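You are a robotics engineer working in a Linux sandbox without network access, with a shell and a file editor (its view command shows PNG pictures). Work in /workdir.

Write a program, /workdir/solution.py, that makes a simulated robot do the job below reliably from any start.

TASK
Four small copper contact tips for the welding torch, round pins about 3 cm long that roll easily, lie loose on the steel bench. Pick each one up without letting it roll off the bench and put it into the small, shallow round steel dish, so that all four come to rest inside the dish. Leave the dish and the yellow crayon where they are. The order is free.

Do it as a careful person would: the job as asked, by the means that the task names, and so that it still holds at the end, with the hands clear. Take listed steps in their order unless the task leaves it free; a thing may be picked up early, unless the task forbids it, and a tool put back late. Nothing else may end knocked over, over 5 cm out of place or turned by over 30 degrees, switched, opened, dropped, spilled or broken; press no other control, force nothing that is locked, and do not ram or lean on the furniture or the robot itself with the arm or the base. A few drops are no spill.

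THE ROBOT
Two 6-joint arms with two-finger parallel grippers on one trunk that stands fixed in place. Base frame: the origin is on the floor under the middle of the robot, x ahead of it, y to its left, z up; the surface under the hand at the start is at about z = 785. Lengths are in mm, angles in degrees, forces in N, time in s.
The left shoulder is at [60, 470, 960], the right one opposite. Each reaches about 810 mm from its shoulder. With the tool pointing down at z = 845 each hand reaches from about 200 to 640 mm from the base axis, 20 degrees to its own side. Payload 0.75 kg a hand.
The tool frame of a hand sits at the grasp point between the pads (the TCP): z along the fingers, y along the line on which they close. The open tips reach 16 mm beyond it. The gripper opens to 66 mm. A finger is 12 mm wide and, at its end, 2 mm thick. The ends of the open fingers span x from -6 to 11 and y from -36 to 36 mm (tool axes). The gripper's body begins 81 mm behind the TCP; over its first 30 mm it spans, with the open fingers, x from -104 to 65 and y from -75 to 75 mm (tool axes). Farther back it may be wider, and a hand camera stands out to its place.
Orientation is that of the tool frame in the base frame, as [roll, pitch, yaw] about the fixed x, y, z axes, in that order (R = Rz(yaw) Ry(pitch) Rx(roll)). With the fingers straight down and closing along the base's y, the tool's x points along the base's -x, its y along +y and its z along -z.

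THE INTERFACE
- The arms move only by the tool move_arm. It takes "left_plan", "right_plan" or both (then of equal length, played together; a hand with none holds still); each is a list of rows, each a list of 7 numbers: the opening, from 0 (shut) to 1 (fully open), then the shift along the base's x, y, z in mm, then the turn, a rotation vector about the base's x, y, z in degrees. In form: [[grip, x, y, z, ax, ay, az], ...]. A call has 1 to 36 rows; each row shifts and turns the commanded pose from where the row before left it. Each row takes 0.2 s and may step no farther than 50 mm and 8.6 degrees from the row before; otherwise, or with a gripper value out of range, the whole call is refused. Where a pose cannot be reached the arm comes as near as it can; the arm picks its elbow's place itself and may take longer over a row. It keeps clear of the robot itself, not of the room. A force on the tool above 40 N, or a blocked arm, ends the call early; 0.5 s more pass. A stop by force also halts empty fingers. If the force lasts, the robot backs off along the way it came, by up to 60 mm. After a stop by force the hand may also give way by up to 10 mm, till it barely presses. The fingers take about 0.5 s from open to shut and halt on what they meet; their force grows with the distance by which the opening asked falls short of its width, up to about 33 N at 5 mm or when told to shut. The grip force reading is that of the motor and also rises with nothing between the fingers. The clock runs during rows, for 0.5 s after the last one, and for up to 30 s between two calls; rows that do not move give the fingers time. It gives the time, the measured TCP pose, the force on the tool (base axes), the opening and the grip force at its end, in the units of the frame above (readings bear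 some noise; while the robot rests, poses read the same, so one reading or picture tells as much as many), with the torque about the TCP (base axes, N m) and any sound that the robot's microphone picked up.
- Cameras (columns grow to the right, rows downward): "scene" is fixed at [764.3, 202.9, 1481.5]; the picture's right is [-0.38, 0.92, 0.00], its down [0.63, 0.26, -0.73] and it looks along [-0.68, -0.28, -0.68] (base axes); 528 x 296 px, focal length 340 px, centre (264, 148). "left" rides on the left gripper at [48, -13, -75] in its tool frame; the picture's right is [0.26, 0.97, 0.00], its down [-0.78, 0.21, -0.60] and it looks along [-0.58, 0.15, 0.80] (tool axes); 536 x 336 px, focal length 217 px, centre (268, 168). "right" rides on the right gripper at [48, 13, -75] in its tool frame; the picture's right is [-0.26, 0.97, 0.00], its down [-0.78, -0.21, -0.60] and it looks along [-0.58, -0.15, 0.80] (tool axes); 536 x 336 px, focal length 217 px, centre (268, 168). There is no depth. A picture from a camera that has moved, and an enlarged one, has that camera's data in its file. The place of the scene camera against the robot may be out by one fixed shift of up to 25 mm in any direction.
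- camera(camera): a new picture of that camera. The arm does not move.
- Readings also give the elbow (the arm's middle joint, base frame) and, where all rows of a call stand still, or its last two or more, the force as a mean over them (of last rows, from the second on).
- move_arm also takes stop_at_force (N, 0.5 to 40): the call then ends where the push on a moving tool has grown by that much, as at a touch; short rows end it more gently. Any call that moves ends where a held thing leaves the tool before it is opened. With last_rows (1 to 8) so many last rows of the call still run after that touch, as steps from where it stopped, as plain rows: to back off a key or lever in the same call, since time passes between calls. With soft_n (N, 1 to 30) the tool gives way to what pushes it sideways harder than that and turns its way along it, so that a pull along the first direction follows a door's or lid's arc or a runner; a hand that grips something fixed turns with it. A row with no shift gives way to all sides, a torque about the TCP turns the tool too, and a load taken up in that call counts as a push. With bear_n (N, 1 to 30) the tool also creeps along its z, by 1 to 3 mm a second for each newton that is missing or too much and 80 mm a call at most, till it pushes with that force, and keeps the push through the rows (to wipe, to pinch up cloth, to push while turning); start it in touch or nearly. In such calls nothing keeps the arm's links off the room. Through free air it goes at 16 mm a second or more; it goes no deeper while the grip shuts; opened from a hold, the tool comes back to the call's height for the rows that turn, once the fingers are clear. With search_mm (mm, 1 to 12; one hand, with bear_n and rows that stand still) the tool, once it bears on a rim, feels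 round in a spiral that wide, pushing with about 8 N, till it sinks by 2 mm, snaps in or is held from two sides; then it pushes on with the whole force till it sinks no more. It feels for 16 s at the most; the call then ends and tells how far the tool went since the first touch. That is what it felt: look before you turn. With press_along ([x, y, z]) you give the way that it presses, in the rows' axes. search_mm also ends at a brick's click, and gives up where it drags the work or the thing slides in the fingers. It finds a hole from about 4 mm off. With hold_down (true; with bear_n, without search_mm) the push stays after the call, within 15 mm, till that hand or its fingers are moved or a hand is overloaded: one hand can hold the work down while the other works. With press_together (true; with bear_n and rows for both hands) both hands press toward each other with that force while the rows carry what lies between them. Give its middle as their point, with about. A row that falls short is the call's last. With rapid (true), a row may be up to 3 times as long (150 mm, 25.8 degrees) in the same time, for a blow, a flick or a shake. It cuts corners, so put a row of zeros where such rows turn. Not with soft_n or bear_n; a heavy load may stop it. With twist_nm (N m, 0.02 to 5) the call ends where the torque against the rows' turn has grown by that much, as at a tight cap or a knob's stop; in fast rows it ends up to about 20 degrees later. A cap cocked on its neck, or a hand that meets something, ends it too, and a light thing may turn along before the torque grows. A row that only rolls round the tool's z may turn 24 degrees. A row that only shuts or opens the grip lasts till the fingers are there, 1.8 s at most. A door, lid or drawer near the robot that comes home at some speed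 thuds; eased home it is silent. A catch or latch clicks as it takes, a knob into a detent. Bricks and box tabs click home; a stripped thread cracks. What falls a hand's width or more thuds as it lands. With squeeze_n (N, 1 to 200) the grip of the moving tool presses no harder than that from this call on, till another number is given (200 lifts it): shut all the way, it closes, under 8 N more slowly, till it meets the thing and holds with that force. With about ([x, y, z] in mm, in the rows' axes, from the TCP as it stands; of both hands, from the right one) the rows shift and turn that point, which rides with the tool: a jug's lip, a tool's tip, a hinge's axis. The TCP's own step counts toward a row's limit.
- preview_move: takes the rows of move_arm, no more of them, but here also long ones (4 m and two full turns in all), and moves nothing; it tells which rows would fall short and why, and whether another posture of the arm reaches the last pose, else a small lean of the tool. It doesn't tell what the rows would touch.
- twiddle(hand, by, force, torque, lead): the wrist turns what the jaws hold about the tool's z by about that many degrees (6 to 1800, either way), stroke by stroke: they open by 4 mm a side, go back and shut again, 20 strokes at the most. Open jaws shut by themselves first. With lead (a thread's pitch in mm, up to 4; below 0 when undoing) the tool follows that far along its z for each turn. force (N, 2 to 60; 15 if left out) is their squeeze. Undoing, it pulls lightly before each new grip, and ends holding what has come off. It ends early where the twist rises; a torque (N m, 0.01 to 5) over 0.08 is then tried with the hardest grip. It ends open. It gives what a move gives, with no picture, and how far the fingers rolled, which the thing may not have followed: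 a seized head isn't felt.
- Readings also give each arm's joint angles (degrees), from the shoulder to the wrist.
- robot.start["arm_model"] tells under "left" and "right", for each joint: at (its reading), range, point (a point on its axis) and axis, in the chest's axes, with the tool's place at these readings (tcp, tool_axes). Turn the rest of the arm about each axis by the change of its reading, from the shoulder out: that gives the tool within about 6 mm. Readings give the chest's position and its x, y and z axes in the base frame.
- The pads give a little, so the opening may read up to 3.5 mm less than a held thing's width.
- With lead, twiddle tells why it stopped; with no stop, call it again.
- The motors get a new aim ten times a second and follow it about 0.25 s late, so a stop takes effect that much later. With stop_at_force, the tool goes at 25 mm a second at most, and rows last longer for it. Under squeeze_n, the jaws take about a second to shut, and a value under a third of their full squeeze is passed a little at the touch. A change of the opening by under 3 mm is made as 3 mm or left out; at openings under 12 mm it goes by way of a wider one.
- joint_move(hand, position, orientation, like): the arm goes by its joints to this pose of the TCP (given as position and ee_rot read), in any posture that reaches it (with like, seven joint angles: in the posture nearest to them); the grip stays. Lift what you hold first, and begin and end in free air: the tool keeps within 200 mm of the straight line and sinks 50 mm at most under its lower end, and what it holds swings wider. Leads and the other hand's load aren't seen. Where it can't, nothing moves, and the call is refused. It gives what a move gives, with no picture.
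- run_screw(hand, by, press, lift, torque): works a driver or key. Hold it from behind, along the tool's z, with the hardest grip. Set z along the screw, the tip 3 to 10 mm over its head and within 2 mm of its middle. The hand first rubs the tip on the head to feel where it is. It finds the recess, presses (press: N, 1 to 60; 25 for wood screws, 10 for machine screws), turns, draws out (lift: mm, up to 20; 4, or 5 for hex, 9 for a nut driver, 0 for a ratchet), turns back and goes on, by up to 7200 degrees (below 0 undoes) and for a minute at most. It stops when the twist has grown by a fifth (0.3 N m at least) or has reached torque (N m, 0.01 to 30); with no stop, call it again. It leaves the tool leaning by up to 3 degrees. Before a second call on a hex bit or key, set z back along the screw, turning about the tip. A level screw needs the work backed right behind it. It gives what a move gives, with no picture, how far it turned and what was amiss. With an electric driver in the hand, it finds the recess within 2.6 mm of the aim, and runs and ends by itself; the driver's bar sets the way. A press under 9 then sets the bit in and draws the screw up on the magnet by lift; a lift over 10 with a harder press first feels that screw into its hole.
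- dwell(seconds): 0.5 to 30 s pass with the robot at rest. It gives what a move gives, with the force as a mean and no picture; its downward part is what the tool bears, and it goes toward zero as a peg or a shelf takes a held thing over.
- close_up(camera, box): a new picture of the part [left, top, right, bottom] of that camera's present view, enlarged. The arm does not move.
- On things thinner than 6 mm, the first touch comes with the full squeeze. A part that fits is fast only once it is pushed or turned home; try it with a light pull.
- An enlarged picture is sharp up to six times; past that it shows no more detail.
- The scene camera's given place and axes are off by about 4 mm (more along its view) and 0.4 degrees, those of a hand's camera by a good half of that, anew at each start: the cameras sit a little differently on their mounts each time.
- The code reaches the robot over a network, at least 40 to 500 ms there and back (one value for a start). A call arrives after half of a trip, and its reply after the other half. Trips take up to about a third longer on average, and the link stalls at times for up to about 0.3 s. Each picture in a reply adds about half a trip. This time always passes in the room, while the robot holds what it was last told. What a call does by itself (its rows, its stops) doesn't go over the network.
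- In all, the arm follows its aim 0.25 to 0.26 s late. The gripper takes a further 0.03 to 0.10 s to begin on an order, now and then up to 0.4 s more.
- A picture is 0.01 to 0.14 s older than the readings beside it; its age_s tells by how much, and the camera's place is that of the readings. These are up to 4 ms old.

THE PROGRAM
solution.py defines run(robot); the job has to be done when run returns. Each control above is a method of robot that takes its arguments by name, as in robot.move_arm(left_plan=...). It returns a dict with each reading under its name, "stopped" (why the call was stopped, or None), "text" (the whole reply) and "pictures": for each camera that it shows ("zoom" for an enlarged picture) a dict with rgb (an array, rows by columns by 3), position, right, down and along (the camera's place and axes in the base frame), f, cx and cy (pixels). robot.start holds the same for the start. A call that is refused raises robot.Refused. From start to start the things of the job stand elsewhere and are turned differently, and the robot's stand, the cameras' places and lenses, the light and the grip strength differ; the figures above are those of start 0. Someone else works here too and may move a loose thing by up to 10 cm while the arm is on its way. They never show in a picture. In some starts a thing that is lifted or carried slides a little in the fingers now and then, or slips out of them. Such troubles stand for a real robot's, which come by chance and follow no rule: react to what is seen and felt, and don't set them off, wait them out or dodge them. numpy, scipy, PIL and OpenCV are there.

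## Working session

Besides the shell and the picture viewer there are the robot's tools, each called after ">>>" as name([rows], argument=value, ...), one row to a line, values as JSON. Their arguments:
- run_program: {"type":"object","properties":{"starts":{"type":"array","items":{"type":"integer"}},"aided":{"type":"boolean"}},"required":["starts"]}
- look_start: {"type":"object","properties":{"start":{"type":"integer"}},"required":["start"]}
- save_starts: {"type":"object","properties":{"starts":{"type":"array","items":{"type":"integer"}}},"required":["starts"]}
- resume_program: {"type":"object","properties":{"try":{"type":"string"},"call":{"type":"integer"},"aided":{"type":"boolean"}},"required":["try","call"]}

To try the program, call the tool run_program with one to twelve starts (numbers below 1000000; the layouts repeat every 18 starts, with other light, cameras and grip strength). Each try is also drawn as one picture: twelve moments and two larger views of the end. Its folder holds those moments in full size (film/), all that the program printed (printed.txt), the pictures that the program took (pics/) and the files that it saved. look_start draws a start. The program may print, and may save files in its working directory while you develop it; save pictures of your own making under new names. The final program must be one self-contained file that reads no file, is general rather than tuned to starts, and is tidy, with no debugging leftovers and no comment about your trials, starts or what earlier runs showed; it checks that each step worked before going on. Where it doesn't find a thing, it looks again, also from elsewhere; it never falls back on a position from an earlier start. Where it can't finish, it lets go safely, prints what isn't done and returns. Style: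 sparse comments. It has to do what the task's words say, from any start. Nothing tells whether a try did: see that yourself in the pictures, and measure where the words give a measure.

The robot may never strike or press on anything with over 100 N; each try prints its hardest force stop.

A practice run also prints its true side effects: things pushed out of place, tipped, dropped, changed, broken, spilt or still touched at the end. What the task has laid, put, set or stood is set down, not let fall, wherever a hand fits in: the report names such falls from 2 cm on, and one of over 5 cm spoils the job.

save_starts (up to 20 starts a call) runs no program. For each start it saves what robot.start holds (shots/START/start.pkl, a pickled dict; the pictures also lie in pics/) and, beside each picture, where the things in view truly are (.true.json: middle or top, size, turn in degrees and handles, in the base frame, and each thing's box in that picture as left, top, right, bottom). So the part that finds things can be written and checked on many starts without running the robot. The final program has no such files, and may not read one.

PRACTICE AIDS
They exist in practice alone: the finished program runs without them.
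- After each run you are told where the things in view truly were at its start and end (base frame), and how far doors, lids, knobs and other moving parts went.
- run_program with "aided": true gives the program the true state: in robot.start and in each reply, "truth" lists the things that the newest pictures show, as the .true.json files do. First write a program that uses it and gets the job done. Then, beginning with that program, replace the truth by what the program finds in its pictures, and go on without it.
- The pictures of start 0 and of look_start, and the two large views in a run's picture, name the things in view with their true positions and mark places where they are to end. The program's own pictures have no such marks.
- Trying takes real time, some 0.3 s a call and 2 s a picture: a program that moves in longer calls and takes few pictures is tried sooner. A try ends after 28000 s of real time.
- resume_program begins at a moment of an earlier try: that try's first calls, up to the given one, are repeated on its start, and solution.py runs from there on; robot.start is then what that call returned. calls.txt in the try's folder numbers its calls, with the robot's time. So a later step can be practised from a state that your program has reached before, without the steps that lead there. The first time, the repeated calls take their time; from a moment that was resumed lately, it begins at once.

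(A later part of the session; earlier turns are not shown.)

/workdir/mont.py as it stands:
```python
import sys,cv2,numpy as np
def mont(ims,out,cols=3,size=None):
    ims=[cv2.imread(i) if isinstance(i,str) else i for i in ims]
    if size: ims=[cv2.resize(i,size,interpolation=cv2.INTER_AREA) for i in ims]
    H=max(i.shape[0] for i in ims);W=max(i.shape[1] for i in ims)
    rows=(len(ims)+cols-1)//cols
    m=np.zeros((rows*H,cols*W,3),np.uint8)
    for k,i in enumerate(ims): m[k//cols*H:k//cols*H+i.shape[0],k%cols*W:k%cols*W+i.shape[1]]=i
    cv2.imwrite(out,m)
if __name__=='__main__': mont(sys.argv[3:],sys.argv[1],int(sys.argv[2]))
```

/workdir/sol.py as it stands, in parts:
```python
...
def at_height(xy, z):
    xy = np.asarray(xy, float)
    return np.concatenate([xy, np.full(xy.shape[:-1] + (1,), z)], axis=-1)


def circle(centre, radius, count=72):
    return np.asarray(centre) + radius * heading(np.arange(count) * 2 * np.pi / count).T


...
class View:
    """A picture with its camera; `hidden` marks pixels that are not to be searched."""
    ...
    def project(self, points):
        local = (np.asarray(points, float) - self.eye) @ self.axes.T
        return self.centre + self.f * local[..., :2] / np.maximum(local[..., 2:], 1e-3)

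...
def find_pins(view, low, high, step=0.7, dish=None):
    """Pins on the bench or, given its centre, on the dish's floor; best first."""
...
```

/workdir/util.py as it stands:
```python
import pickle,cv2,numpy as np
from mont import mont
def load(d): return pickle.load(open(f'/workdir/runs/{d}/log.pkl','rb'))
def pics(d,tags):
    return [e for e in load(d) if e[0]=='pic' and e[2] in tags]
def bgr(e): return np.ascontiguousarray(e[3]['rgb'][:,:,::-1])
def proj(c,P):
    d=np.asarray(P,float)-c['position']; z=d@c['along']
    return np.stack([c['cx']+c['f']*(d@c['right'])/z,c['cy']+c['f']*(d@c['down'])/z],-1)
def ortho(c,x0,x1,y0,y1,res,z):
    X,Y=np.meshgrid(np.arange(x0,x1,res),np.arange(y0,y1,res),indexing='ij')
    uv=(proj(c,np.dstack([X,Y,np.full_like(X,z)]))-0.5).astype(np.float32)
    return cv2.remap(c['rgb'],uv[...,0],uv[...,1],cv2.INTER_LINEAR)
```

```bash
cd /workdir && awk '/> transfer/{n++} n==5' runs/007_start23/dbg.txt | cut -c1-170 | head -70 | tail -52
```

```text
   > sight
    pic 50 {'camera': 'left', 'box': [132, 21, 400, 189]}
    = camera_offset [[-1.7 -0.9 -1. ],0.9085073]
    = find_pins [Pin([379.4 141.3] 1 s0.76)]
    = sight Pin([379.4 141.3] 1 s0.76)
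    OFFSET [15.7 12.1] h 43.9 herr 3.4
   l 249.6 5 [ 11.6  11.8 -27.6] -> [375.8, 139.7, 823.7] [180.0, 16.2, -178.7] F 6.9 g 24.4  
   > sight
    pic 51 {'camera': 'left', 'box': [166, 46, 380, 180]}
    = find_pins [Pin([383.8 142.1] 2 s0.74)]
    = sight Pin([383.8 142.1] 2 s0.74)
    OFFSET [7.  2.3] h 19.6 herr 3.4
   > touch_down
    l 251.2 1 [ 2.2  1.9 -3. ] -> [377.8, 140.9, 820.5] [180.0, 16.1, -178.6] F 6.1 g 24.4  
    l 252.4 1 [ 1.5  0.9 -3. ] -> [379.4, 142.7, 816.5] [180.0, 16.0, -178.5] F 3.8 g 24.4  
    l 253.4 1 [ 1.2 -0.5 -3. ] -> [379.0, 143.8, 812.7] [179.6, 15.7, -178.6] F 4.8 g 24.4  
    l 254.4 1 [ 1.5 -1.4  0. ] -> [380.1, 144.0, 811.8] [179.6, 15.7, -178.4] F 3.8 g 24.4  
    l 255.4 1 [ 0.8 -1.6  0. ] -> [381.1, 142.2, 811.8] [180.0, 15.8, -178.4] F 4.8 g 24.4  
    l 256.5 1 [ 0.4 -0.1 -1.5] -> [381.5, 141.9, 811.2] [-179.9, 15.9, -178.3] F 5.3 g 24.4  
    l 257.5 1 [ 0.3  0.1 -1.5] -> [381.7, 141.8, 808.9] [-179.9, 15.8, -178.4] F 4.5 g 24.4  
    l 258.5 1 [ 0.6  0.2 -1.5] -> [382.9, 142.1, 808.0] [180.0, 16.1, -178.3] F 4.1 g 24.4  
    l 259.5 1 [-0.1 -0.  -1.5] -> [383.3, 141.5, 807.1] [-179.8, 16.2, -178.3] F 6.1 g 24.4  
    l 260.5 1 [-0.2  0.5 -1.5] -> [383.4, 141.3, 806.2] [-179.7, 16.2, -178.3] F 4.9 g 24.4  
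    l 261.6 1 [-0.1  0.6 -1.5] -> [383.4, 141.5, 804.3] [-179.8, 16.1, -178.1] F 5.4 g 24.4  
    l 262.6 1 [ 0.3  0.5 -1.5] -> [383.2, 142.4, 802.5] [180.0, 15.9, -178.1] F 5.6 g 24.4  
    l 263.6 1 [ 0.9 -0.2 -1.5] -> [383.3, 142.7, 800.9] [180.0, 15.8, -178.1] F 5.8 g 24.4  
    l 264.6 1 [ 1.2 -0.4 -1.5] -> [383.8, 142.3, 800.8] [179.9, 15.9, -178.5] F 8.2 g 23.8  
    l 265.6 1 [ 0.4  0.  -1.5] -> [384.1, 142.0, 800.9] [179.8, 16.0, -178.5] F 10.5 g 23.8  
    = touch_down True
   > sight
    pic 52 {'camera': 'left', 'box': [181, 77, 360, 189]}
    = find_pins [Pin([391.2 144. ] 2 s0.74)]
    = sight Pin([391.2 144. ] 2 s0.74)
    OFFSET [6.3 1.8] h 1.8 herr -1.7
   l 267.8 4 [-5.  -0.2 31.3] -> [379.4, 147.7, 809.0] [177.9, 14.8, -178.8] F -10.3 g 24.4  
   l 269.0 2 [-2.8 -0.1  9.8] -> [376.9, 147.0, 819.3] [177.9, 14.8, -178.9] F -9.5 g 24.4  
   > touch_down
    l 270.1 1 [ 4.1 -2.5 -3. ] -> [378.9, 143.0, 820.0] [179.1, 15.5, -178.6] F -4.5 g 24.4  
    l 271.1 1 [ 0.9  0.  -3. ] -> [380.1, 142.0, 820.7] [179.4, 15.7, -178.6] F -2.3 g 24.4  
    l 272.1 1 [0.  0.  1.1] -> [380.7, 141.8, 820.8] [179.5, 15.8, -178.5] F -4.2 g 24.4  
    = touch_down True
   ! pick Setback('the fingers did not come down on the bench')
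  > recover
   l 274.1 6 [-26.6  -1.5  97.8] -> [358.0, 140.3, 912.5] [179.0, 15.6, -178.3] F -8.9 g 24.4  
  = transfer False
 > survey
  > park
   l 276.7 9 [-119.5  189.7  171.9] -> [241.7, 322.5, 1097.7] [-179.0, 0.0, -179.5] F -7.8 g 66.1  
  > park
  pic 53 {'camera': 'scene'}
  = find_dish [431.2  30. ]
  pic 54 {'camera': 'scene', 'box': [173, 171, 324, 255]}
```

```bash
cd /workdir && cat > showp.py <<'E'
import sys,cv2,numpy as np
from util import *
L=[e for e in load(sys.argv[1]) if e[0]=='pic']
ims=[]
for k in sys.argv[2:]:
    im=cv2.resize(bgr(L[int(k)]),(536,336)); cv2.putText(im,k,(5,20),0,0.6,(0,255,0),2); ims.append(im)
mont(ims,'/tmp/m.png',3 if len(ims)!=4 else 2)
E
python3 showp.py 007_start23 13 15 16 18 26 27; ls runs/007_start23/film
```

```text
00_0s.png
01_32s.png
02_77s.png
03_113s.png
04_160s.png
05_246s.png
06_328s.png
07_477s.png
08_530s.png
09_590s.png
10_700s.png
11_777s.png
```

View /tmp/m.png

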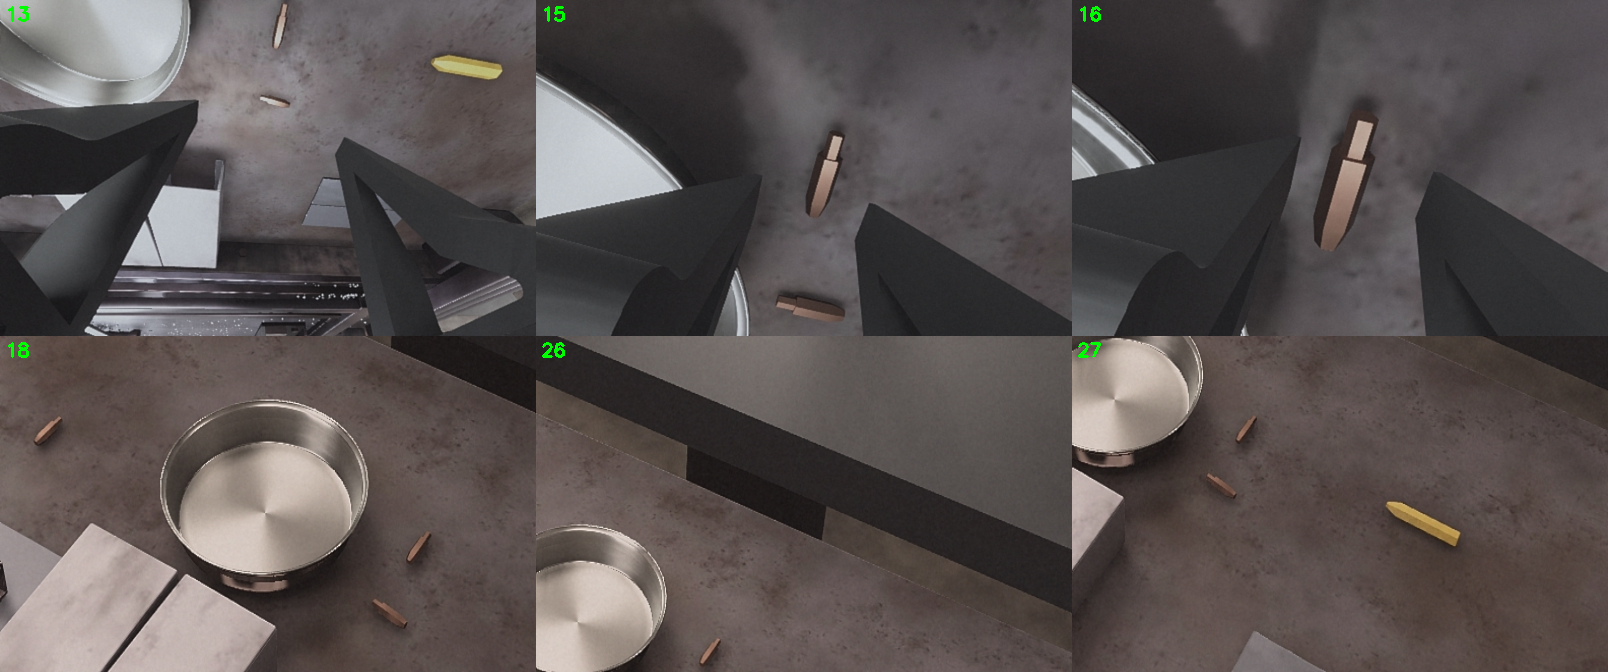

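```bash
cd /workdir && for s in 20 25 26; do echo == $s; grep -B22 "! pick" runs/007_start$s/dbg.txt | grep -v -E "pic |find_pins|> sight|= sight" | cut -c1-130; done
```

```text
== 20
    r 124.0 1 [-0.6  0.6 -3. ] -> [496.3, -145.1, 807.7] [-180.0, 0.2, 152.0] F 5.7 g 24.1  
    r 124.9 1 [-0.6  0.5 -1.5] -> [495.7, -144.4, 805.5] [-180.0, 0.1, 152.1] F 5.9 g 24.1  
    r 125.8 1 [-0.1 -0.  -1.5] -> [495.4, -144.5, 804.6] [-180.0, 0.1, 152.1] F 4.2 g 24.1  
    r 126.8 1 [ 0.2  0.1 -1.5] -> [494.9, -144.0, 803.7] [-180.0, 0.1, 152.1] F 5.0 g 24.1  
    r 127.7 1 [ 0.6 -0.3 -1.5] -> [493.6, -143.9, 800.2] [-179.9, -0.4, 152.2] F 3.3 g 24.1  
    r 128.6 1 [ 1.6 -0.4 -1.5] -> [493.9, -143.7, 800.2] [-179.9, -0.5, 152.1] F 6.2 g 23.8  
    r 129.5 1 [ 0.   0.  -1.5] -> [494.0, -143.6, 800.1] [-179.9, -0.4, 152.0] F 8.5 g 23.8  
    r 130.4 1 [ 0.   0.  -1.5] -> [494.0, -143.6, 800.1] [-179.9, -0.4, 152.0] F 11.8 g 23.8  
    r 131.3 1 [0.  0.  1.1] -> [494.0, -143.6, 800.0] [-179.9, -0.4, 152.0] F 11.1 g 23.8  
    = touch_down True
    OFFSET [ 2.4 -0. ] h -0.0 herr -1.0
   r 133.1 3 [ 0.1 -0.  29. ] -> [491.2, -146.3, 805.9] [-178.3, -1.0, 151.9] F -6.3 g 24.1  
   r 134.2 2 [ 0.1 -0.  10.7] -> [490.0, -148.1, 811.5] [-177.6, -1.3, 151.9] F -8.0 g 24.1  
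   r 135.1 1 [ 0.  -0.   3.4] -> [489.8, -148.3, 815.5] [-177.6, -1.4, 151.9] F -8.1 g 24.1  
   > touch_down
    r 136.0 1 [ 3.2  3.  -3. ] -> [494.5, -145.5, 817.2] [-178.8, -0.7, 151.9] F -4.5 g 24.1  
    r 136.9 1 [ 0.  0. -3.] -> [495.9, -144.1, 817.7] [-179.3, -0.5, 152.0] F -2.2 g 24.1  
    = touch_down True
   ! pick Setback('the fingers did not come down on the bench')
== 25
    OFFSET [1. 5.] h 15.1 herr 0.0
   > touch_down
    r 32.5 1 [-3.2  2.3 -3. ] -> [431.7, -326.6, 813.2] [-179.8, 0.0, -114.0] F 4.4 g 24.2  
    r 33.6 1 [-0.8 -0.9 -3. ] -> [430.6, -326.3, 810.5] [-180.0, -0.1, -114.0] F 6.4 g 24.2  
    r 34.6 1 [ 0.  -1.2 -3. ] -> [430.4, -327.7, 807.4] [179.9, 0.0, -113.4] F 5.4 g 24.2  
    r 35.6 1 [ 0.2 -0.1 -1.5] -> [430.5, -327.7, 805.8] [179.9, 0.0, -113.4] F 5.6 g 24.2  
    r 36.7 1 [ 0.1 -0.1 -1.5] -> [430.3, -327.7, 803.9] [179.9, 0.0, -113.4] F 5.2 g 24.2  
    r 37.8 1 [ 0.3 -0.1 -1.5] -> [430.5, -328.4, 801.9] [180.0, -0.3, -114.0] F 5.2 g 24.2  
    r 38.9 1 [ 0.1  0.5 -1.5] -> [430.4, -328.5, 801.5] [179.9, -0.2, -113.6] F 7.2 g 24.2  
    r 39.9 1 [ 0.   0.  -1.5] -> [430.6, -328.6, 801.4] [180.0, -0.2, -113.6] F 11.7 g 23.9  
    = touch_down True
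    OFFSET [2.6 1.9] h -0.1 herr 0.4
   r 42.1 3 [ 0.   0.  27.6] -> [423.3, -331.0, 810.6] [178.3, -1.6, -113.5] F -8.9 g 24.2  
   r 43.1 1 [0.  0.  4.3] -> [422.8, -331.1, 814.6] [178.3, -1.7, -113.5] F -9.1 g 24.2  
   > touch_down
    r 44.2 1 [ 3.2  2.9 -3. ] -> [428.1, -329.0, 815.0] [179.4, -0.6, -113.5] F -4.4 g 24.2  
    r 45.3 1 [ 0.  0. -3.] -> [429.5, -327.9, 815.1] [179.7, -0.2, -113.5] F -2.3 g 24.2  
    = touch_down True
   ! pick Setback('the fingers did not come down on the bench')
== 26
   > touch_down
    r 102.8 1 [-0.6  0.7 -3. ] -> [366.0, -283.4, 812.2] [179.9, -0.2, -98.5] F 5.4 g 24.5  
    r 103.6 1 [-0.3  0.2 -3. ] -> [366.7, -282.6, 809.7] [180.0, -0.1, -98.5] F 6.1 g 24.5  
    r 104.3 1 [-0.8 -0.5 -3. ] -> [366.1, -281.8, 806.8] [-180.0, 0.2, -98.1] F 6.0 g 24.5  
    r 105.1 1 [-0.4 -1.1 -1.5] -> [365.2, -282.2, 805.4] [180.0, 0.2, -97.9] F 6.4 g 24.5  
    r 106.0 1 [ 0.4 -0.8 -1.5] -> [365.6, -283.3, 803.7] [-179.7, 0.0, -98.3] F 4.9 g 24.5  
    r 106.8 1 [ 0.   0.1 -1.5] -> [364.9, -283.9, 801.5] [180.0, -0.3, -98.3] F 5.1 g 24.5  
    r 107.6 1 [ 0.6  0.6 -1.5] -> [364.8, -284.0, 801.0] [179.9, -0.3, -98.3] F 8.2 g 24.5  
    r 108.3 1 [ 0.   0.  -1.5] -> [364.9, -284.0, 801.0] [180.0, -0.3, -98.3] F 12.6 g 24.8  
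    = touch_down True
    OFFSET [ 2.3 -1.2] h -0.0 herr 0.0
   r 109.7 3 [ 0.   0.1 28. ] -> [358.3, -287.6, 811.5] [178.3, -1.7, -98.3] F -10.9 g 24.5  
   r 110.4 1 [0.  0.  3.4] -> [358.3, -287.8, 815.2] [178.3, -1.7, -98.3] F -10.1 g 24.5  
   > touch_down
    r 111.2 1 [ 3.2  3.2 -3. ] -> [361.3, -284.7, 815.4] [179.0, -0.7, -98.3] F -4.3 g 24.5  
    r 111.9 1 [ 0.  0. -3.] -> [363.1, -283.5, 815.7] [179.5, -0.4, -98.3] F -1.5 g 24.5  
    r 112.7 1 [0.  0.  1.5] -> [363.4, -283.3, 815.8] [179.5, -0.3, -98.3] F -3.2 g 24.5  
    = touch_down True
   ! pick Setback('the fingers did not come down on the bench')
--
   > touch_down
    r 134.4 1 [ 0.2 -0.3 -3. ] -> [365.6, -281.7, 812.8] [-180.0, 0.0, -97.8] F 6.2 g 24.2  
    r 135.1 1 [-0.1 -1.2 -3. ] -> [365.7, -282.5, 810.1] [179.9, -0.2, -98.0] F 6.9 g 24.2  
    r 135.9 1 [-0.1 -0.6 -3. ] -> [365.1, -283.0, 807.0] [-179.8, 0.1, -98.3] F 6.7 g 24.2  
    r 136.7 1 [ 0.3 -0.2 -1.5] -> [365.2, -283.1, 805.5] [-179.8, 0.1, -98.4] F 5.7 g 24.2  
    r 137.4 1 [ 0.3 -0.1 -1.5] -> [364.7, -284.2, 802.9] [179.9, -0.2, -98.6] F 4.4 g 24.2  
    r 138.2 1 [ 0.7  0.8 -1.5] -> [363.7, -284.8, 801.0] [179.5, -0.2, -98.5] F 6.3 g 24.0  
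    r 138.9 1 [ 1.5  1.3 -1.5] -> [364.1, -284.8, 800.9] [179.5, -0.2, -98.6] F 11.9 g 23.8  
    r 139.7 1 [ 0.   0.  -1.5] -> [364.4, -284.7, 800.7] [179.5, -0.2, -98.6] F 15.3 g 23.5  
    r 140.5 1 [0.  0.  1.7] -> [364.6, -284.7, 800.8] [179.5, -0.2, -98.7] F 11.8 g 23.0  
    = touch_down True
    OFFSET [ 3.  -1.6] h 0.0 herr -0.2
   r 141.8 3 [ 0.2  0.  28.1] -> [361.7, -286.3, 813.4] [178.2, -1.3, -98.6] F -10.0 g 24.2  
   > touch_down
    r 142.6 1 [ 3.1  2.2 -3. ] -> [366.0, -284.1, 813.5] [179.3, -0.4, -98.6] F -5.9 g 24.2  
    r 143.3 1 [ 0.  0. -3.] -> [367.7, -282.9, 813.6] [179.8, -0.1, -98.6] F -2.5 g 24.2  
    r 144.1 1 [0.  0.  1.2] -> [367.7, -282.8, 813.7] [179.8, -0.1, -98.6] F -4.1 g 24.2  
    = touch_down True
   ! pick Setback('the fingers did not come down on the bench')
```

```bash
cd /workdir && cat > st1.py <<'E'
import sys,glob,numpy as np
from util import *
np.set_printoptions(precision=1,suppress=True,linewidth=200)
for d in sorted(glob.glob('runs/00[67]_*')):
    L=load(d[5:]); prev={}
    out={}
    gaps=[]
    for e in L:
        if e[0]!='move': continue
        h=e[1]; r=e[5]; z=r[h+'_position'][2]
        if e[2] and e[2][-1]=='touch_down' and h in prev and prev[h]-z>1.2:
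            out.setdefault((h,e[2][-2]),[]).append(r[h+'_contact_force'][2])
        if e[2] and e[2][-1]=='pick' and e[3][0][0]==0 and abs(e[3][:,1:]).sum()==0: gaps.append(r[h+'_finger_gap'])
        prev[h]=z
    print(d[5:],' '.join(f'{k[0][0]}{k[1]}:{np.percentile(v,[0,50,100])}' for k,v in sorted(out.items())),gaps)
E
python3 st1.py; grep -h OFFSET runs/00[67]*/dbg.txt | awk '{gsub(/[\[\]]/,""); if ($5<2.5) print $2,$3,$7}' | tr '\n' ';'
```

```text
006_start0 llay:[4.4 5.5 5.7] lpick:[4.6 5.2 6.4] rlay:[0.7 4.3 8.5] rpick:[2.7 4.2 5.2] [6.6, 6.6, 6.6, 6.6]
006_start1 llay:[3.  4.4 5.8] lpick:[1.7 4.  7.2] rlay:[1.6 3.  6.9] rpick:[2.8 5.2 6.5] [6.8, 6.7, 6.9, 6.6]
007_start20 llay:[2.9 4.2 5.7] lpick:[5.  5.4 6.6] rlay:[0.5 3.  4.9] rpick:[1.5 4.9 6.5] [6.5, 6.8, 6.5, 6.8]
007_start21 llay:[2.3 4.6 6.5] lpick:[2.9 5.2 5.4] rlay:[1.9 4.6 6.7] rpick:[4.2 5.8 9.2] [6.8, 6.8, 6.5, 6.5]
007_start23 llay:[4.  4.4 6.5] lpick:[1.6 4.8 7.4] rlay:[1.  2.2 4.4] rpick:[3.7 4.9 5.8] [6.7, 6.7, 6.7]
007_start25 llay:[2.2 4.7 5.2] lpick:[2.7 5.  5.7] rlay:[0.1 1.9 3.2] rpick:[3.8 5.1 6.4] [6.8, 6.8, 6.8, 6.2]
007_start26 llay:[2.  4.7 6.2] lpick:[4.9 5.7 8.8] rlay:[2.  4.5 4.9] rpick:[4.4 6.  7.3] [6.8, 6.8, 6.8, 6.8]
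007_start28 llay:[1.3 2.1 4.3] lpick:[4.2 4.9 6.1] rlay:[3.7 5.2 5.4] rpick:[3.6 5.5 8.3] [6.8, 6.8, 6.8, 6.8]
007_start29 llay:[0.4 1.8 4.5] lpick:[1.8 3.6 5.5] rlay:[1.8 3.4 6. ] rpick:[1.7 5.7 6.7] [6.7, 6.7, 6.7, 6.7]
007_start30 llay:[0.3 4.2 6.8] lpick:[4.2 5.1 6.2] rlay:[2.9 4.7 5.5] rpick:[1.8 3.6 5.3] [6.9, 6.6, 6.6, 6.6]
0.4 -0.6 -0.8;1.3 -1.1 -0.6;0.8 -0.2 -0.2;-1.8 0.2 0.2;-1.7 0.4 1.1;1.5 -0.4 1.2;-2. -1.3 0.9;1.3 2. 1.0;0.4 -0.5 -0.1;0. 0.5 0.0;2.4 -0. -1.0;-0.5 0.6 0.1;0.1 -1.3 -0.9;0.9 -0.9 -0.5;-0.3 0.7 -0.4;0.4 -0.5 -1.6;0.4 -0.3 -1.0;-0.8 1. 3.4;-0.9 0.8 -0.1;-0.2 -0.2 0.0;6.3 1.8 -1.7;6.4 2.5 -1.7;3.4 2.4 -0.1;5. 0.8 -0.2;5.1 1.1 -0.2;4.1 2. 0.0;5.7 1.3 -1.7;2.6 1.9 0.4;2. 1.1 0.6;0.4 -1.4 1.0;2. 2.4 -0.4;1.7 1.7 0.4;-0.1 -0. 1.2;0.5 -0.1 0.5;2.3 -1.2 0.0;3. -1.6 -0.2;-0.8 -2. -0.5;2. -1.2 0.0;0.1 1.8 1.1;0. -0.3 1.3;-0.7 0.4 1.3;-1. -3. 1.8;-0. -1.1 -0.9;1.2 0.4 -1.7;-1.8 1.2 0.9;1.6 0.3 0.6;-1.6 2.6 -0.8;0.6 3.3 -1.9;-0.5 1.2 -0.7;0.4 1.2 -0.2;
```

```bash
cd /workdir && cat > /tmp/t.py <<'E'
import sys; sys.path.insert(0,'/workdir')
from util import *
import sol
L=[e for e in load('007_start23') if e[0]=='pic']
ims=[]
for k,off in ((15,(-5.8,3.4)),(16,(-1,5.4)),(50,(-11.6,9.3))):
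    e=L[k]; im=bgr(e).copy()
    v=sol.View(e[3]); 
    pins=sol.find_pins(v,np.array([350,100.]),np.array([410,170.]),0.5); off=pins[0].xy-[391,131]; print(off)
    P=sol.at_height(sol.circle(np.array([428,22])+off,74,200),827)
    for p in v.project(P): cv2.circle(im,(int(p[0]),int(p[1])),1,(0,255,0),-1)
    ims.append(im)
mont(ims,'/tmp/m.png',3)
E
python3 /tmp/t.py;  awk '/> transfer/{n++} n==2' runs/007_start23/dbg.txt | cut -c1-130 | grep -v -E "pic |> sight|= sight" | head -34
```

```text
[-7.70151465  4.20599534]
[-3.04521724  6.16092746]
[-11.63448512  11.53100894]
 > transfer
  > park
  > pick
   > approach
    l 68.5 14 [ 215.2 -207.9 -189.5] -> [456.1, 121.1, 909.5] [-178.6, 0.4, 79.7] F -2.8 g 66.1  
    = camera_offset [[-2.  -1.3 -1.2],0.44381627]
    = find_dish [413.8  41.2]
    = find_pins [Pin([434.9 133.7] 83 s0.79),Pin([375.  123.4] 0 s0.77)]
    = choose_grasp Grasp(turn=0.0, lean=-8, width=7.2, opening=24.2)
    = approach [Pin([434.9 133.7] 83 s0.79),Grasp(turn=0.0, lean=-8, width=7.2, opening=24.2)]
   l 73.4 12 [0. 0. 0.] -> [456.2, 120.7, 901.8] [179.9, -0.9, 171.1] F 0.4 g 24.1  
   l 76.8 13 [-19.3  29.9 -20.8] -> [433.8, 149.7, 873.5] [178.4, -4.9, -96.8] F -2.8 g 24.1  
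   l 78.2 3 [  2.5  -4.  -27.5] -> [437.4, 145.5, 856.2] [-179.2, -8.5, -95.9] F 1.5 g 24.1  
   l 79.4 2 [ -1.1   0.2 -10.2] -> [437.6, 145.1, 854.1] [-178.9, -8.6, -96.7] F 2.4 g 24.1  
    = camera_offset [[-1.7 -0.9 -1. ],0.87221503]
    = find_pins [Pin([444.1 140.4] 85 s0.74)]
    OFFSET [ 1.6 -7.4] h 53.7 herr 0.0
   l 81.9 5 [  7.9   2.7 -38.1] -> [442.0, 149.0, 814.2] [179.7, -7.8, -95.3] F 5.1 g 24.1  
    = find_pins [Pin([447.9 144. ] 86 s0.67)]
    OFFSET [ 0.4 -6.9] h 14.4 herr 0.0
   > touch_down
    l 83.5 1 [ 3.2  1.  -3. ] -> [444.8, 151.1, 811.3] [179.4, -7.9, -94.6] F 3.1 g 24.1  
    l 84.5 1 [ 2.9 -0.4 -3. ] -> [448.2, 150.7, 808.5] [179.7, -8.2, -94.2] F 2.9 g 24.1  
    l 85.5 1 [ 0.1 -0.4 -3. ] -> [448.5, 150.3, 805.9] [179.6, -8.2, -94.1] F 4.8 g 24.1  
    l 86.5 1 [-0.1 -0.2 -1.5] -> [450.7, 150.9, 805.4] [-179.8, -8.0, -94.2] F 4.9 g 24.1  
    l 87.5 1 [-1.9 -0.5  0. ] -> [450.9, 149.1, 804.8] [-179.5, -8.2, -93.7] F 3.7 g 24.1  
    l 88.5 1 [-2.1  0.6 -1.5] -> [450.7, 149.2, 804.4] [-179.4, -8.2, -94.0] F 7.8 g 24.1  
    l 89.5 1 [-0.  -0.2 -1.5] -> [450.7, 149.2, 804.4] [-179.4, -8.2, -94.0] F 9.3 g 24.1  
    = touch_down True
    = find_pins [Pin([448.6 143.8] 85 s0.65)]
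    OFFSET [-0.8  1. ] h 0.7 herr 3.4
   l 92.7 4 [0. 0. 0.] -> [446.9, 149.1, 804.0] [-179.8, -7.9, -94.2] F 6.0 g 6.7  
   l 94.7 6 [ 0.4  8.6 75.8] -> [442.6, 158.8, 854.6] [178.1, -6.8, -93.9] F -8.4 g 6.7  
   l 95.8 1 [ 0.1  1.6 11.3] -> [443.7, 159.6, 866.0] [178.1, -6.8, -93.9] F -8.8 g 6.7  
```

View /tmp/m.png

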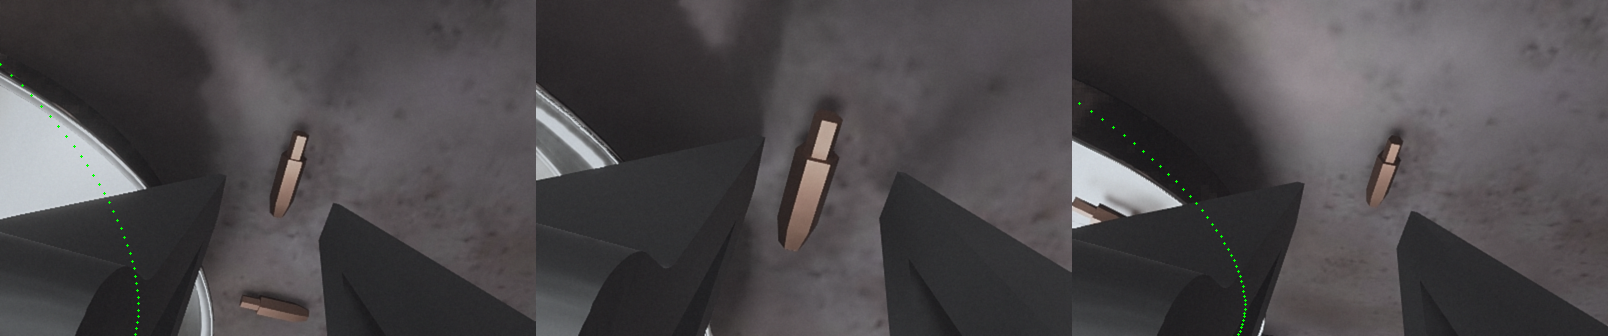

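```bash
cd /workdir && cat > st2.py <<'E'
import sys,glob,numpy as np
from util import *
np.set_printoptions(precision=1,suppress=True,linewidth=200)
out={}
for d in sorted(glob.glob('runs/00[67]_*')):
    for e in load(d[5:]):
        if e[0]!='move': continue
        h=e[1]; r=e[5]
        out.setdefault(e[2][-1],[]).append((r[h+'_contact_force'][2],np.hypot(*r[h+'_contact_force'][:2])))
for k,v in out.items():
    v=np.array(v); print(k,len(v),np.sort(v[:,0])[[0,len(v)//2]],np.sort(v[:,0])[-6:],'lat',np.sort(v[:,1])[-4:])
E
python3 st2.py; python3 - <<'E'
import sys; sys.path.insert(0,'/workdir')
from util import *
L=load('007_start23'); m=[e for e in L if e[0]=='move'][5]; print(m[5].keys()); print(L[0][1].keys())
E
```

```text
park 59 [-10.    5.5] [6.9 7.  7.3 7.4 7.5 8.3] lat [12.7 12.7 12.9 13. ]
approach 64 [-4.4  0.1] [3.2 4.3 4.6 5.5 5.6 5.8] lat [25.9 26.1 26.7 27.6]
pick 312 [-10.9   4.3] [13.4 14.  14.  14.7 14.8 18.6] lat [19.1 19.5 20.  21. ]
touch_down 951 [-5.9  5.1] [15.3 15.5 16.7 17.7 17.9 18.4] lat [29.5 29.8 29.9 30. ]
carry 79 [-6.4 -1.4] [5.5 5.8 5.8 6.  6.1 6.2] lat [31.1 32.  33.4 35.4]
lay 174 [-9.5  0.2] [10.2 10.6 12.  12.4 13.4 16.4] lat [25.6 27.6 28.  31.2]
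recover 17 [-10.4  -8.6] [-8.5 -8.5 -8.1 -8.  -8.  -6.2] lat [1.6 1.6 1.7 2.2]
relocate_dish 2 [-9.6 -8.7] [-9.6 -8.7] lat [ 5.7 12.8]
count_from_above 12 [-6.7 -5.9] [-5.9 -5.8 -5.4 -5.3 -5.   5.9] lat [27.4 27.5 28.2 28.4]
sweep 20 [-8.6  0.8] [3.8 4.2 4.6 4.7 5.1 5.8] lat [19.2 19.5 25.8 26.1]
dict_keys(['stopped', 'time_s', 'left_position', 'left_ee_rot', 'left_contact_force', 'left_torque', 'left_finger_gap', 'left_grasp_force', 'left_joint angles', 'left_elbow', 'right_position', 'right_ee_rot', 'right_contact_force', 'right_torque', 'right_finger_gap', 'right_grasp_force', 'right_joint angles', 'right_elbow', "left joints allow a turn about the tool's z of", 'chest position', 'chest axes', 'pictures'])
dict_keys(['stopped', 'text', 'time_s', 'left_position', 'left_ee_rot', 'left_contact_force', 'left_torque', 'left_finger_gap', 'left_grasp_force', 'left_joint angles', 'left_elbow', 'right_position', 'right_ee_rot', 'right_contact_force', 'right_torque', 'right_finger_gap', 'right_grasp_force', 'right_joint angles', 'right_elbow', 'chest position', 'chest axes', 'pictures', 'arm_model'])
```

```bash
cd /workdir && cat > st3.py <<'E'
import sys,glob,numpy as np
from util import *
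from scipy.spatial.transform import Rotation as R
np.set_printoptions(precision=1,suppress=True,linewidth=200)
rows=[]
for d in sorted(glob.glob('runs/00[6-9]_*')+glob.glob('runs/01*')):
    for e in load(d[5:]):
        if e[0]!='move': continue
        h=e[1]; r=e[5]
        M=R.from_euler('xyz',r[h+'_ee_rot'],degrees=True).as_matrix()
        sh=np.array([60,470 if h=='left' else -470,960])
        st=np.linalg.norm(np.array(r[h+'_position'])-200*M[:,2]-sh)
        rows.append((st,np.linalg.norm(r[h+'_contact_force']),r[h+'_joint angles'][3],d[5:],e[2][-1],r[h+'_contact_force']))
S=np.array([r[:3] for r in rows])
for a in list(range(300,540,40))+list(range(540,610,10)):
    m=(S[:,0]>=a)&(S[:,0]<a+(40 if a<540 else 10))
    if m.any(): print(a,m.sum(),np.percentile(S[m,1],[50,90,100]),S[m,2].mean())
for r in sorted(rows,key=lambda r:-r[1])[:6]: print(r)
E
python3 st3.py; grep -h "stopped\|40 N" runs/00[2-5]*/printed.txt | cut -c1-250 | sort | uniq | head -5
```

```text
300 30 [ 8.6 15.6 25.4] 125.15666666666668
340 87 [ 7.9 15.2 25.2] 116.6781609195402
380 217 [ 9.3 14.  21.8] 107.61612903225807
420 376 [ 8.6 15.9 25.4] 98.66462765957448
460 243 [ 8.8 18.  26.4] 85.06296296296297
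500 224 [ 8.8 19.8 23. ] 73.75312499999998
540 88 [ 8.9 24.4 26.8] 62.95113636363636
550 72 [ 9.6 23.4 26.6] 58.525000000000006
560 199 [12.9 26.9 31.2] 52.91105527638191
570 106 [13.7 29.  35.5] 48.340566037735854
580 29 [ 9.5 27.7 33.5] 42.796551724137935
590 3 [11.9 14.8 15.5] 33.199999999999996
(np.float64(573.8468712650528), np.float64(35.52379484233068), 48.7, '007_start21', 'carry', [17.3, 30.9, -2.8])
(np.float64(586.2686776170337), np.float64(33.52700404151853), 40.5, '007_start21', 'carry', [-16.3, -29.1, -3.4])
(np.float64(574.377973897727), np.float64(32.01624587611733), 48.2, '007_start21', 'carry', [-15.8, -27.8, -1.6])
(np.float64(579.3524818544764), np.float64(31.248999983999486), 45.4, '006_start1', 'carry', [-16.5, -26.4, -2.7])
(np.float64(569.6403585412921), np.float64(31.23219492767039), 50.9, '007_start21', 'lay', [-14.8, -27.5, 0.4])
(np.float64(577.2051477040825), np.float64(31.133583153887056), 46.5, '007_start30', 'carry', [-13.3, 28.0, -2.9])
3.00 times; it has an f, cx and cy of its own dict_keys(['stopped', 'text', '3.00 times; it has an f, cx and cy of its own', 'truth', 'pictures']) {'position': array([ 764.3,  202.9, 1481.5]), 'right': array([-0.3847,  0.9231,  0.    ]), 'down': arra
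down 30.4 [371.0, 142.7, 810.4] [178.0, -0.9, -167.1] F [-1.5, 2.7, 0.8] gap 6.2 32.9 stopped in row 3 (left hand): the force on the tool changed by as much as was asked; the commanded pose now lies on the row's line, as far along as the tool got []
l over 72.5 d [ -86.7 -119.9   10. ] p [372.   49.5 896.2] [-177.8, 0.7, -143.3] F [ 1.9 -3.7  2.1] gap 0.0 stopped in row 4 (left hand): the held thing left the tool; the commanded pose is now the 
l touch 63.1 d [  0.   0. -45.] p [375.7 134.9 800.6] [-179.9, 0.0, -167.3] F [-6.   6.5  0. ] gap 30.0 stopped in row 7 (left hand): the force on the tool changed by as much as was asked; the c
l touch 66.4 d [  0.   0. -45.] p [454.8 167.1 802.3] [-179.8, 0.1, -142.5] F [ 1.1 -1.5  2.8] gap 30.5 stopped in row 7 (left hand): the force on the tool changed by as much as was asked; the c
```

```bash
cd /workdir && cat > st4.py <<'E'
import sys,glob,numpy as np
from util import *
from scipy.spatial.transform import Rotation as R
np.set_printoptions(precision=1,suppress=True,linewidth=200)
H=[];S=[];prev=None
for d in sorted(glob.glob(sys.argv[1])):
    for e in load(d[5:]):
        if e[0]!='move': continue
        h=e[1]; r=e[5]
        M=R.from_euler('xyz',r[h+'_ee_rot'],degrees=True).as_matrix()
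        z=(np.array(r[h+'_position'])+M@[3.5,0,16])[2]-785
        if e[2][-1]=='carry': H.append(z); S.append(prev)
        prev=z
print(np.sort(H)); print(np.sort(S))
E
python3 st4.py 'runs/00[67]_*'; awk '/> transfer/{n++} n==1' runs/007_start29/dbg.txt | cut -c1-130 | grep -v -E "pic |> sight|= sight" | sed -n '/> deliver/,$p' | head -40
```

```text
[39.8 42.9 43.  46.8 56.7 56.8 56.9 57.1 59.3 60.  60.2 60.7 60.9 61.  61.6 61.8 62.1 62.4 63.5 64.1 64.2 64.3 64.9 64.9 65.4 65.5 66.  66.2 66.3 66.5 66.5 66.8 66.9 66.9 67.2 67.5 67.6 68.2 68.4
 68.5 69.2 69.3 70.4 71.1 71.2 71.2 71.5 71.9 72.4 72.4 72.5 72.5 72.5 73.4 74.2 74.5 74.8 74.9 75.2 75.4 75.7 75.8 76.1 76.4 77.  77.5 77.7 77.8 77.9 78.  78.  78.8 79.  79.3 82.4 83.2 83.6 85.
 85.5]
[ 39.8  42.9  43.   46.8  56.8  59.2  60.   60.   60.1  60.2  60.3  60.4  60.7  60.7  61.1  61.2  61.3  61.5  61.5  61.5  61.5  61.6  61.6  61.7  61.7  61.7  61.8  62.2  62.3  62.6  62.7  62.9  62.9
  63.1  63.2  63.2  63.2  63.3  63.4  63.4  63.4  63.5  63.5  64.6  64.9  65.5  66.2  66.8  66.9  67.2  69.2  70.4  71.5  71.9  72.4  72.5  72.5  74.2  74.5  74.9  75.7  75.8  76.1  77.   77.5  77.7
  77.8  77.9  78.   78.   78.8  79.   79.3  82.4  83.2  83.6  85.   85.5 175.4]
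  > deliver
   > carry
    l 42.2 11 [  68.4 -263.7    1. ] -> [439.0, -43.6, 871.6] [-178.0, 20.6, 126.2] F 0.1 g 6.7  
    = carry arr(3, 3)
   > relocate_dish
    = find_dish [418.4 -41.2]
   > carry
    l 43.6 2 [-5.3 19.2 -9.6] -> [433.2, -26.7, 858.2] [180.0, 15.9, 126.9] F -0.6 g 6.7  
    = carry arr(3, 3)
   > lay
    l 45.0 4 [ -2.    4.6 -32.3] -> [430.0, -22.3, 833.3] [179.9, 16.1, 126.9] F 4.9 g 6.7  
    l 46.0 2 [ 1.2  0.2 -7.4] -> [430.6, -23.2, 828.7] [179.9, 16.4, 126.9] F 5.6 g 6.7  
    > touch_down
     l 46.9 1 [ 0.6  0.7 -3. ] -> [430.1, -22.6, 824.9] [179.9, 16.4, 126.9] F 4.5 g 6.7  
     l 47.7 1 [ 1.6 -0.5 -3. ] -> [430.0, -21.5, 817.5] [179.9, 15.8, 126.8] F 0.4 g 6.7  
     l 48.5 1 [ 2.4 -2.4 -1.5] -> [431.8, -23.8, 816.7] [-180.0, 15.7, 126.9] F 1.0 g 6.7  
     l 49.3 1 [ 1.1 -0.7 -1.5] -> [432.7, -24.5, 814.8] [-180.0, 15.7, 126.9] F 2.5 g 6.7  
     l 50.1 1 [ 0.6 -0.5 -1.5] -> [433.8, -25.4, 814.3] [-179.8, 16.0, 127.1] F 5.0 g 6.7  
     l 50.9 1 [ 0.3 -0.3 -1.5] -> [434.2, -25.3, 813.8] [-179.8, 16.0, 127.1] F 4.1 g 6.7  
     l 51.7 1 [ 0.3 -0.3 -1.5] -> [434.6, -25.9, 813.2] [-179.8, 16.1, 127.2] F 4.9 g 6.7  
     l 52.5 1 [ 0.3 -0.3 -1.5] -> [434.7, -26.0, 813.1] [-179.8, 16.2, 127.2] F 4.6 g 6.7  
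     l 53.3 1 [ 0.3 -0.3 -1.5] -> [435.1, -26.4, 813.1] [-179.8, 16.3, 127.2] F 7.4 g 6.7  
     = touch_down True
    l 55.0 4 [0. 0. 0.] -> [435.7, -27.2, 811.9] [-179.6, 16.6, 127.2] F 7.1 g 16.5  
    l 56.8 6 [-17.2  23.8 112.5] -> [418.1, -3.3, 894.0] [-179.7, 14.1, 127.3] F -6.8 g 16.5  
    l 57.6 1 [-2.9  4.  17.7] -> [415.4, 1.4, 911.4] [-179.7, 13.8, 127.4] F -7.6 g 16.5  
    = lay True
  = transfer True
```

```bash
cd /workdir && cat > /tmp/t.py <<'E'
import sys,glob,numpy as np
sys.path.insert(0,'/workdir')
from util import *
from scipy.spatial.transform import Rotation as R
np.set_printoptions(precision=1,suppress=True,linewidth=200)
for d in sorted(glob.glob('runs/00[67]_*')):
    prev=None
    for e in load(d[5:]):
        if e[0]!='move': continue
        h=e[1]; r=e[5]
        M=R.from_euler('xyz',r[h+'_ee_rot'],degrees=True).as_matrix()
        p=(np.array(r[h+'_position'])+M@[3.5,0,16])-[0,0,785]
        if e[2][-1]=='carry' and (p[2]<58 or p[2]>82): print(d[5:],h,prev,pj,'->',p,np.array(r[h+'_joint angles']),e[3][:,1:].sum(0))
        prev=p; pj=np.array(r[h+'_joint angles'])
E
python3 /tmp/t.py
```

```text
006_start0 left [301.9  -2.1  66.2] [62.7 41.1  0.  64.4  0.4 73.8 -0.8] -> [318.4   1.4  57.1] [61.1 43.8  0.  61.2  0.1 75.5 -0.1] [20.8  2.1 -4.1  0.7  0.3  2.6]
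006_start0 right [284.2 -11.6  72.5] [63.3 35.9  0.  72.6  1.6 70.2 -1. ] -> [270.9 -27.4  46.8] [64.5 36.   0.  77.6  0.1 67.9 -0.6] [-13.  -15.1 -11.2  -1.9  -0.7   0.8]
006_start1 left [448.8 173.5  64.6] [37.  34.8  0.  76.2 -0.1 71.8 78. ] -> [347.1  54.5  85.5] [54.  35.6  0.  70.6  3.3 74.6 -2.2] [-108.9 -124.1   -1.4   -3.1   -0.1  -97. ]
006_start1 right [343.2  24.   69.2] [60.8 49.9  0.  47.2 -1.5 80.9 -0.1] -> [332.9  16.9  56.7] [60.8 50.   0.  49.7 -0.1 80.9  0.1] [-8.7 -8.1 -6.8 -1.   2.3 -0.3]
007_start20 left [453.8 197.3  61.5] [ 35.   33.6   0.   79.   -0.3  70.2 -24.2] -> [375.2 -61.1  82.4] [59.8 48.6  0.  48.7 -1.5 66.8  0.7] [ -85.5 -251.8    1.   -13.8   -9.2   -0.2]
007_start21 right [336.8  38.4  77.9] [60.4 52.6  0.  40.5  2.9 84.8 -1.3] -> [329.7  34.6  39.8] [61.8 52.2  0.  48.7  0.3 77.2 -0.5] [ -5.3  -1.5 -17.4   0.2  -3.4   0.2]
007_start23 left [442.8 154.3  65.5] [ 36.2  32.2   0.   81.    7.5  65.  119.1] -> [434.   57.6  85. ] [46.7 51.   0.  42.3  2.8 89.4 -1.3] [ -12.1 -105.4    0.4    0.5   -9.  -134. ]
007_start23 left [434.   57.6  85. ] [46.7 51.   0.  42.3  2.8 89.4 -1.3] -> [426.4  59.2  43. ] [48.2 50.3  0.  51.6  0.3 80.3 -0.5] [ -5.8  -0.8 -19.4  -0.1  -3.8  -0.3]
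007_start25 left [397.1 133.   63.3] [44.8 32.9  0.  79.9 -0.2 69.9 38.4] -> [335.3  43.8  83.2] [56.3 34.7  0.  72.7  2.  71.4 -1. ] [-67.5 -88.5  -0.2  -2.6  -0.7 -50.9]
007_start26 right [317.9  -9.8  74.5] [59.6 41.3  0.  62.4  2.9 77.2 -2.2] -> [312.6 -10.4  56.8] [61.1 41.3  0.  65.8  0.2 73.3 -0.4] [ -6.2  -0.8 -12.9  -0.7  -2.9   0.1]
007_start28 left [449.4 150.7  62.9] [39.  37.8  0.  71.1  0.2 73.4 48.9] -> [372.3   1.6  83.6] [55.5 48.4  0.  47.3  2.1 83.2 -1.3] [ -84.9 -151.8    0.3   -2.3   -1.   -66.8]
007_start29 left [439.9 -45.8  70.4] [52.8 51.2  0.  47.   2.7 61.3 -2.2] -> [433.8 -27.5  56.9] [53.1 51.2  0.  48.7  0.1 64.2 -0.1] [-5.3 19.2 -9.6  4.9  1.2  1.4]
007_start29 right [410.9 -62.1  63.5] [49.5 43.8  0.  59.9 -0.5 76.4  0.5] -> [399.6 -73.3  42.9] [49.4 43.4  0.  64.8  0.1 74.2  0.2] [ -7.9 -10.1  -0.9   0.3   0.3   0. ]
```

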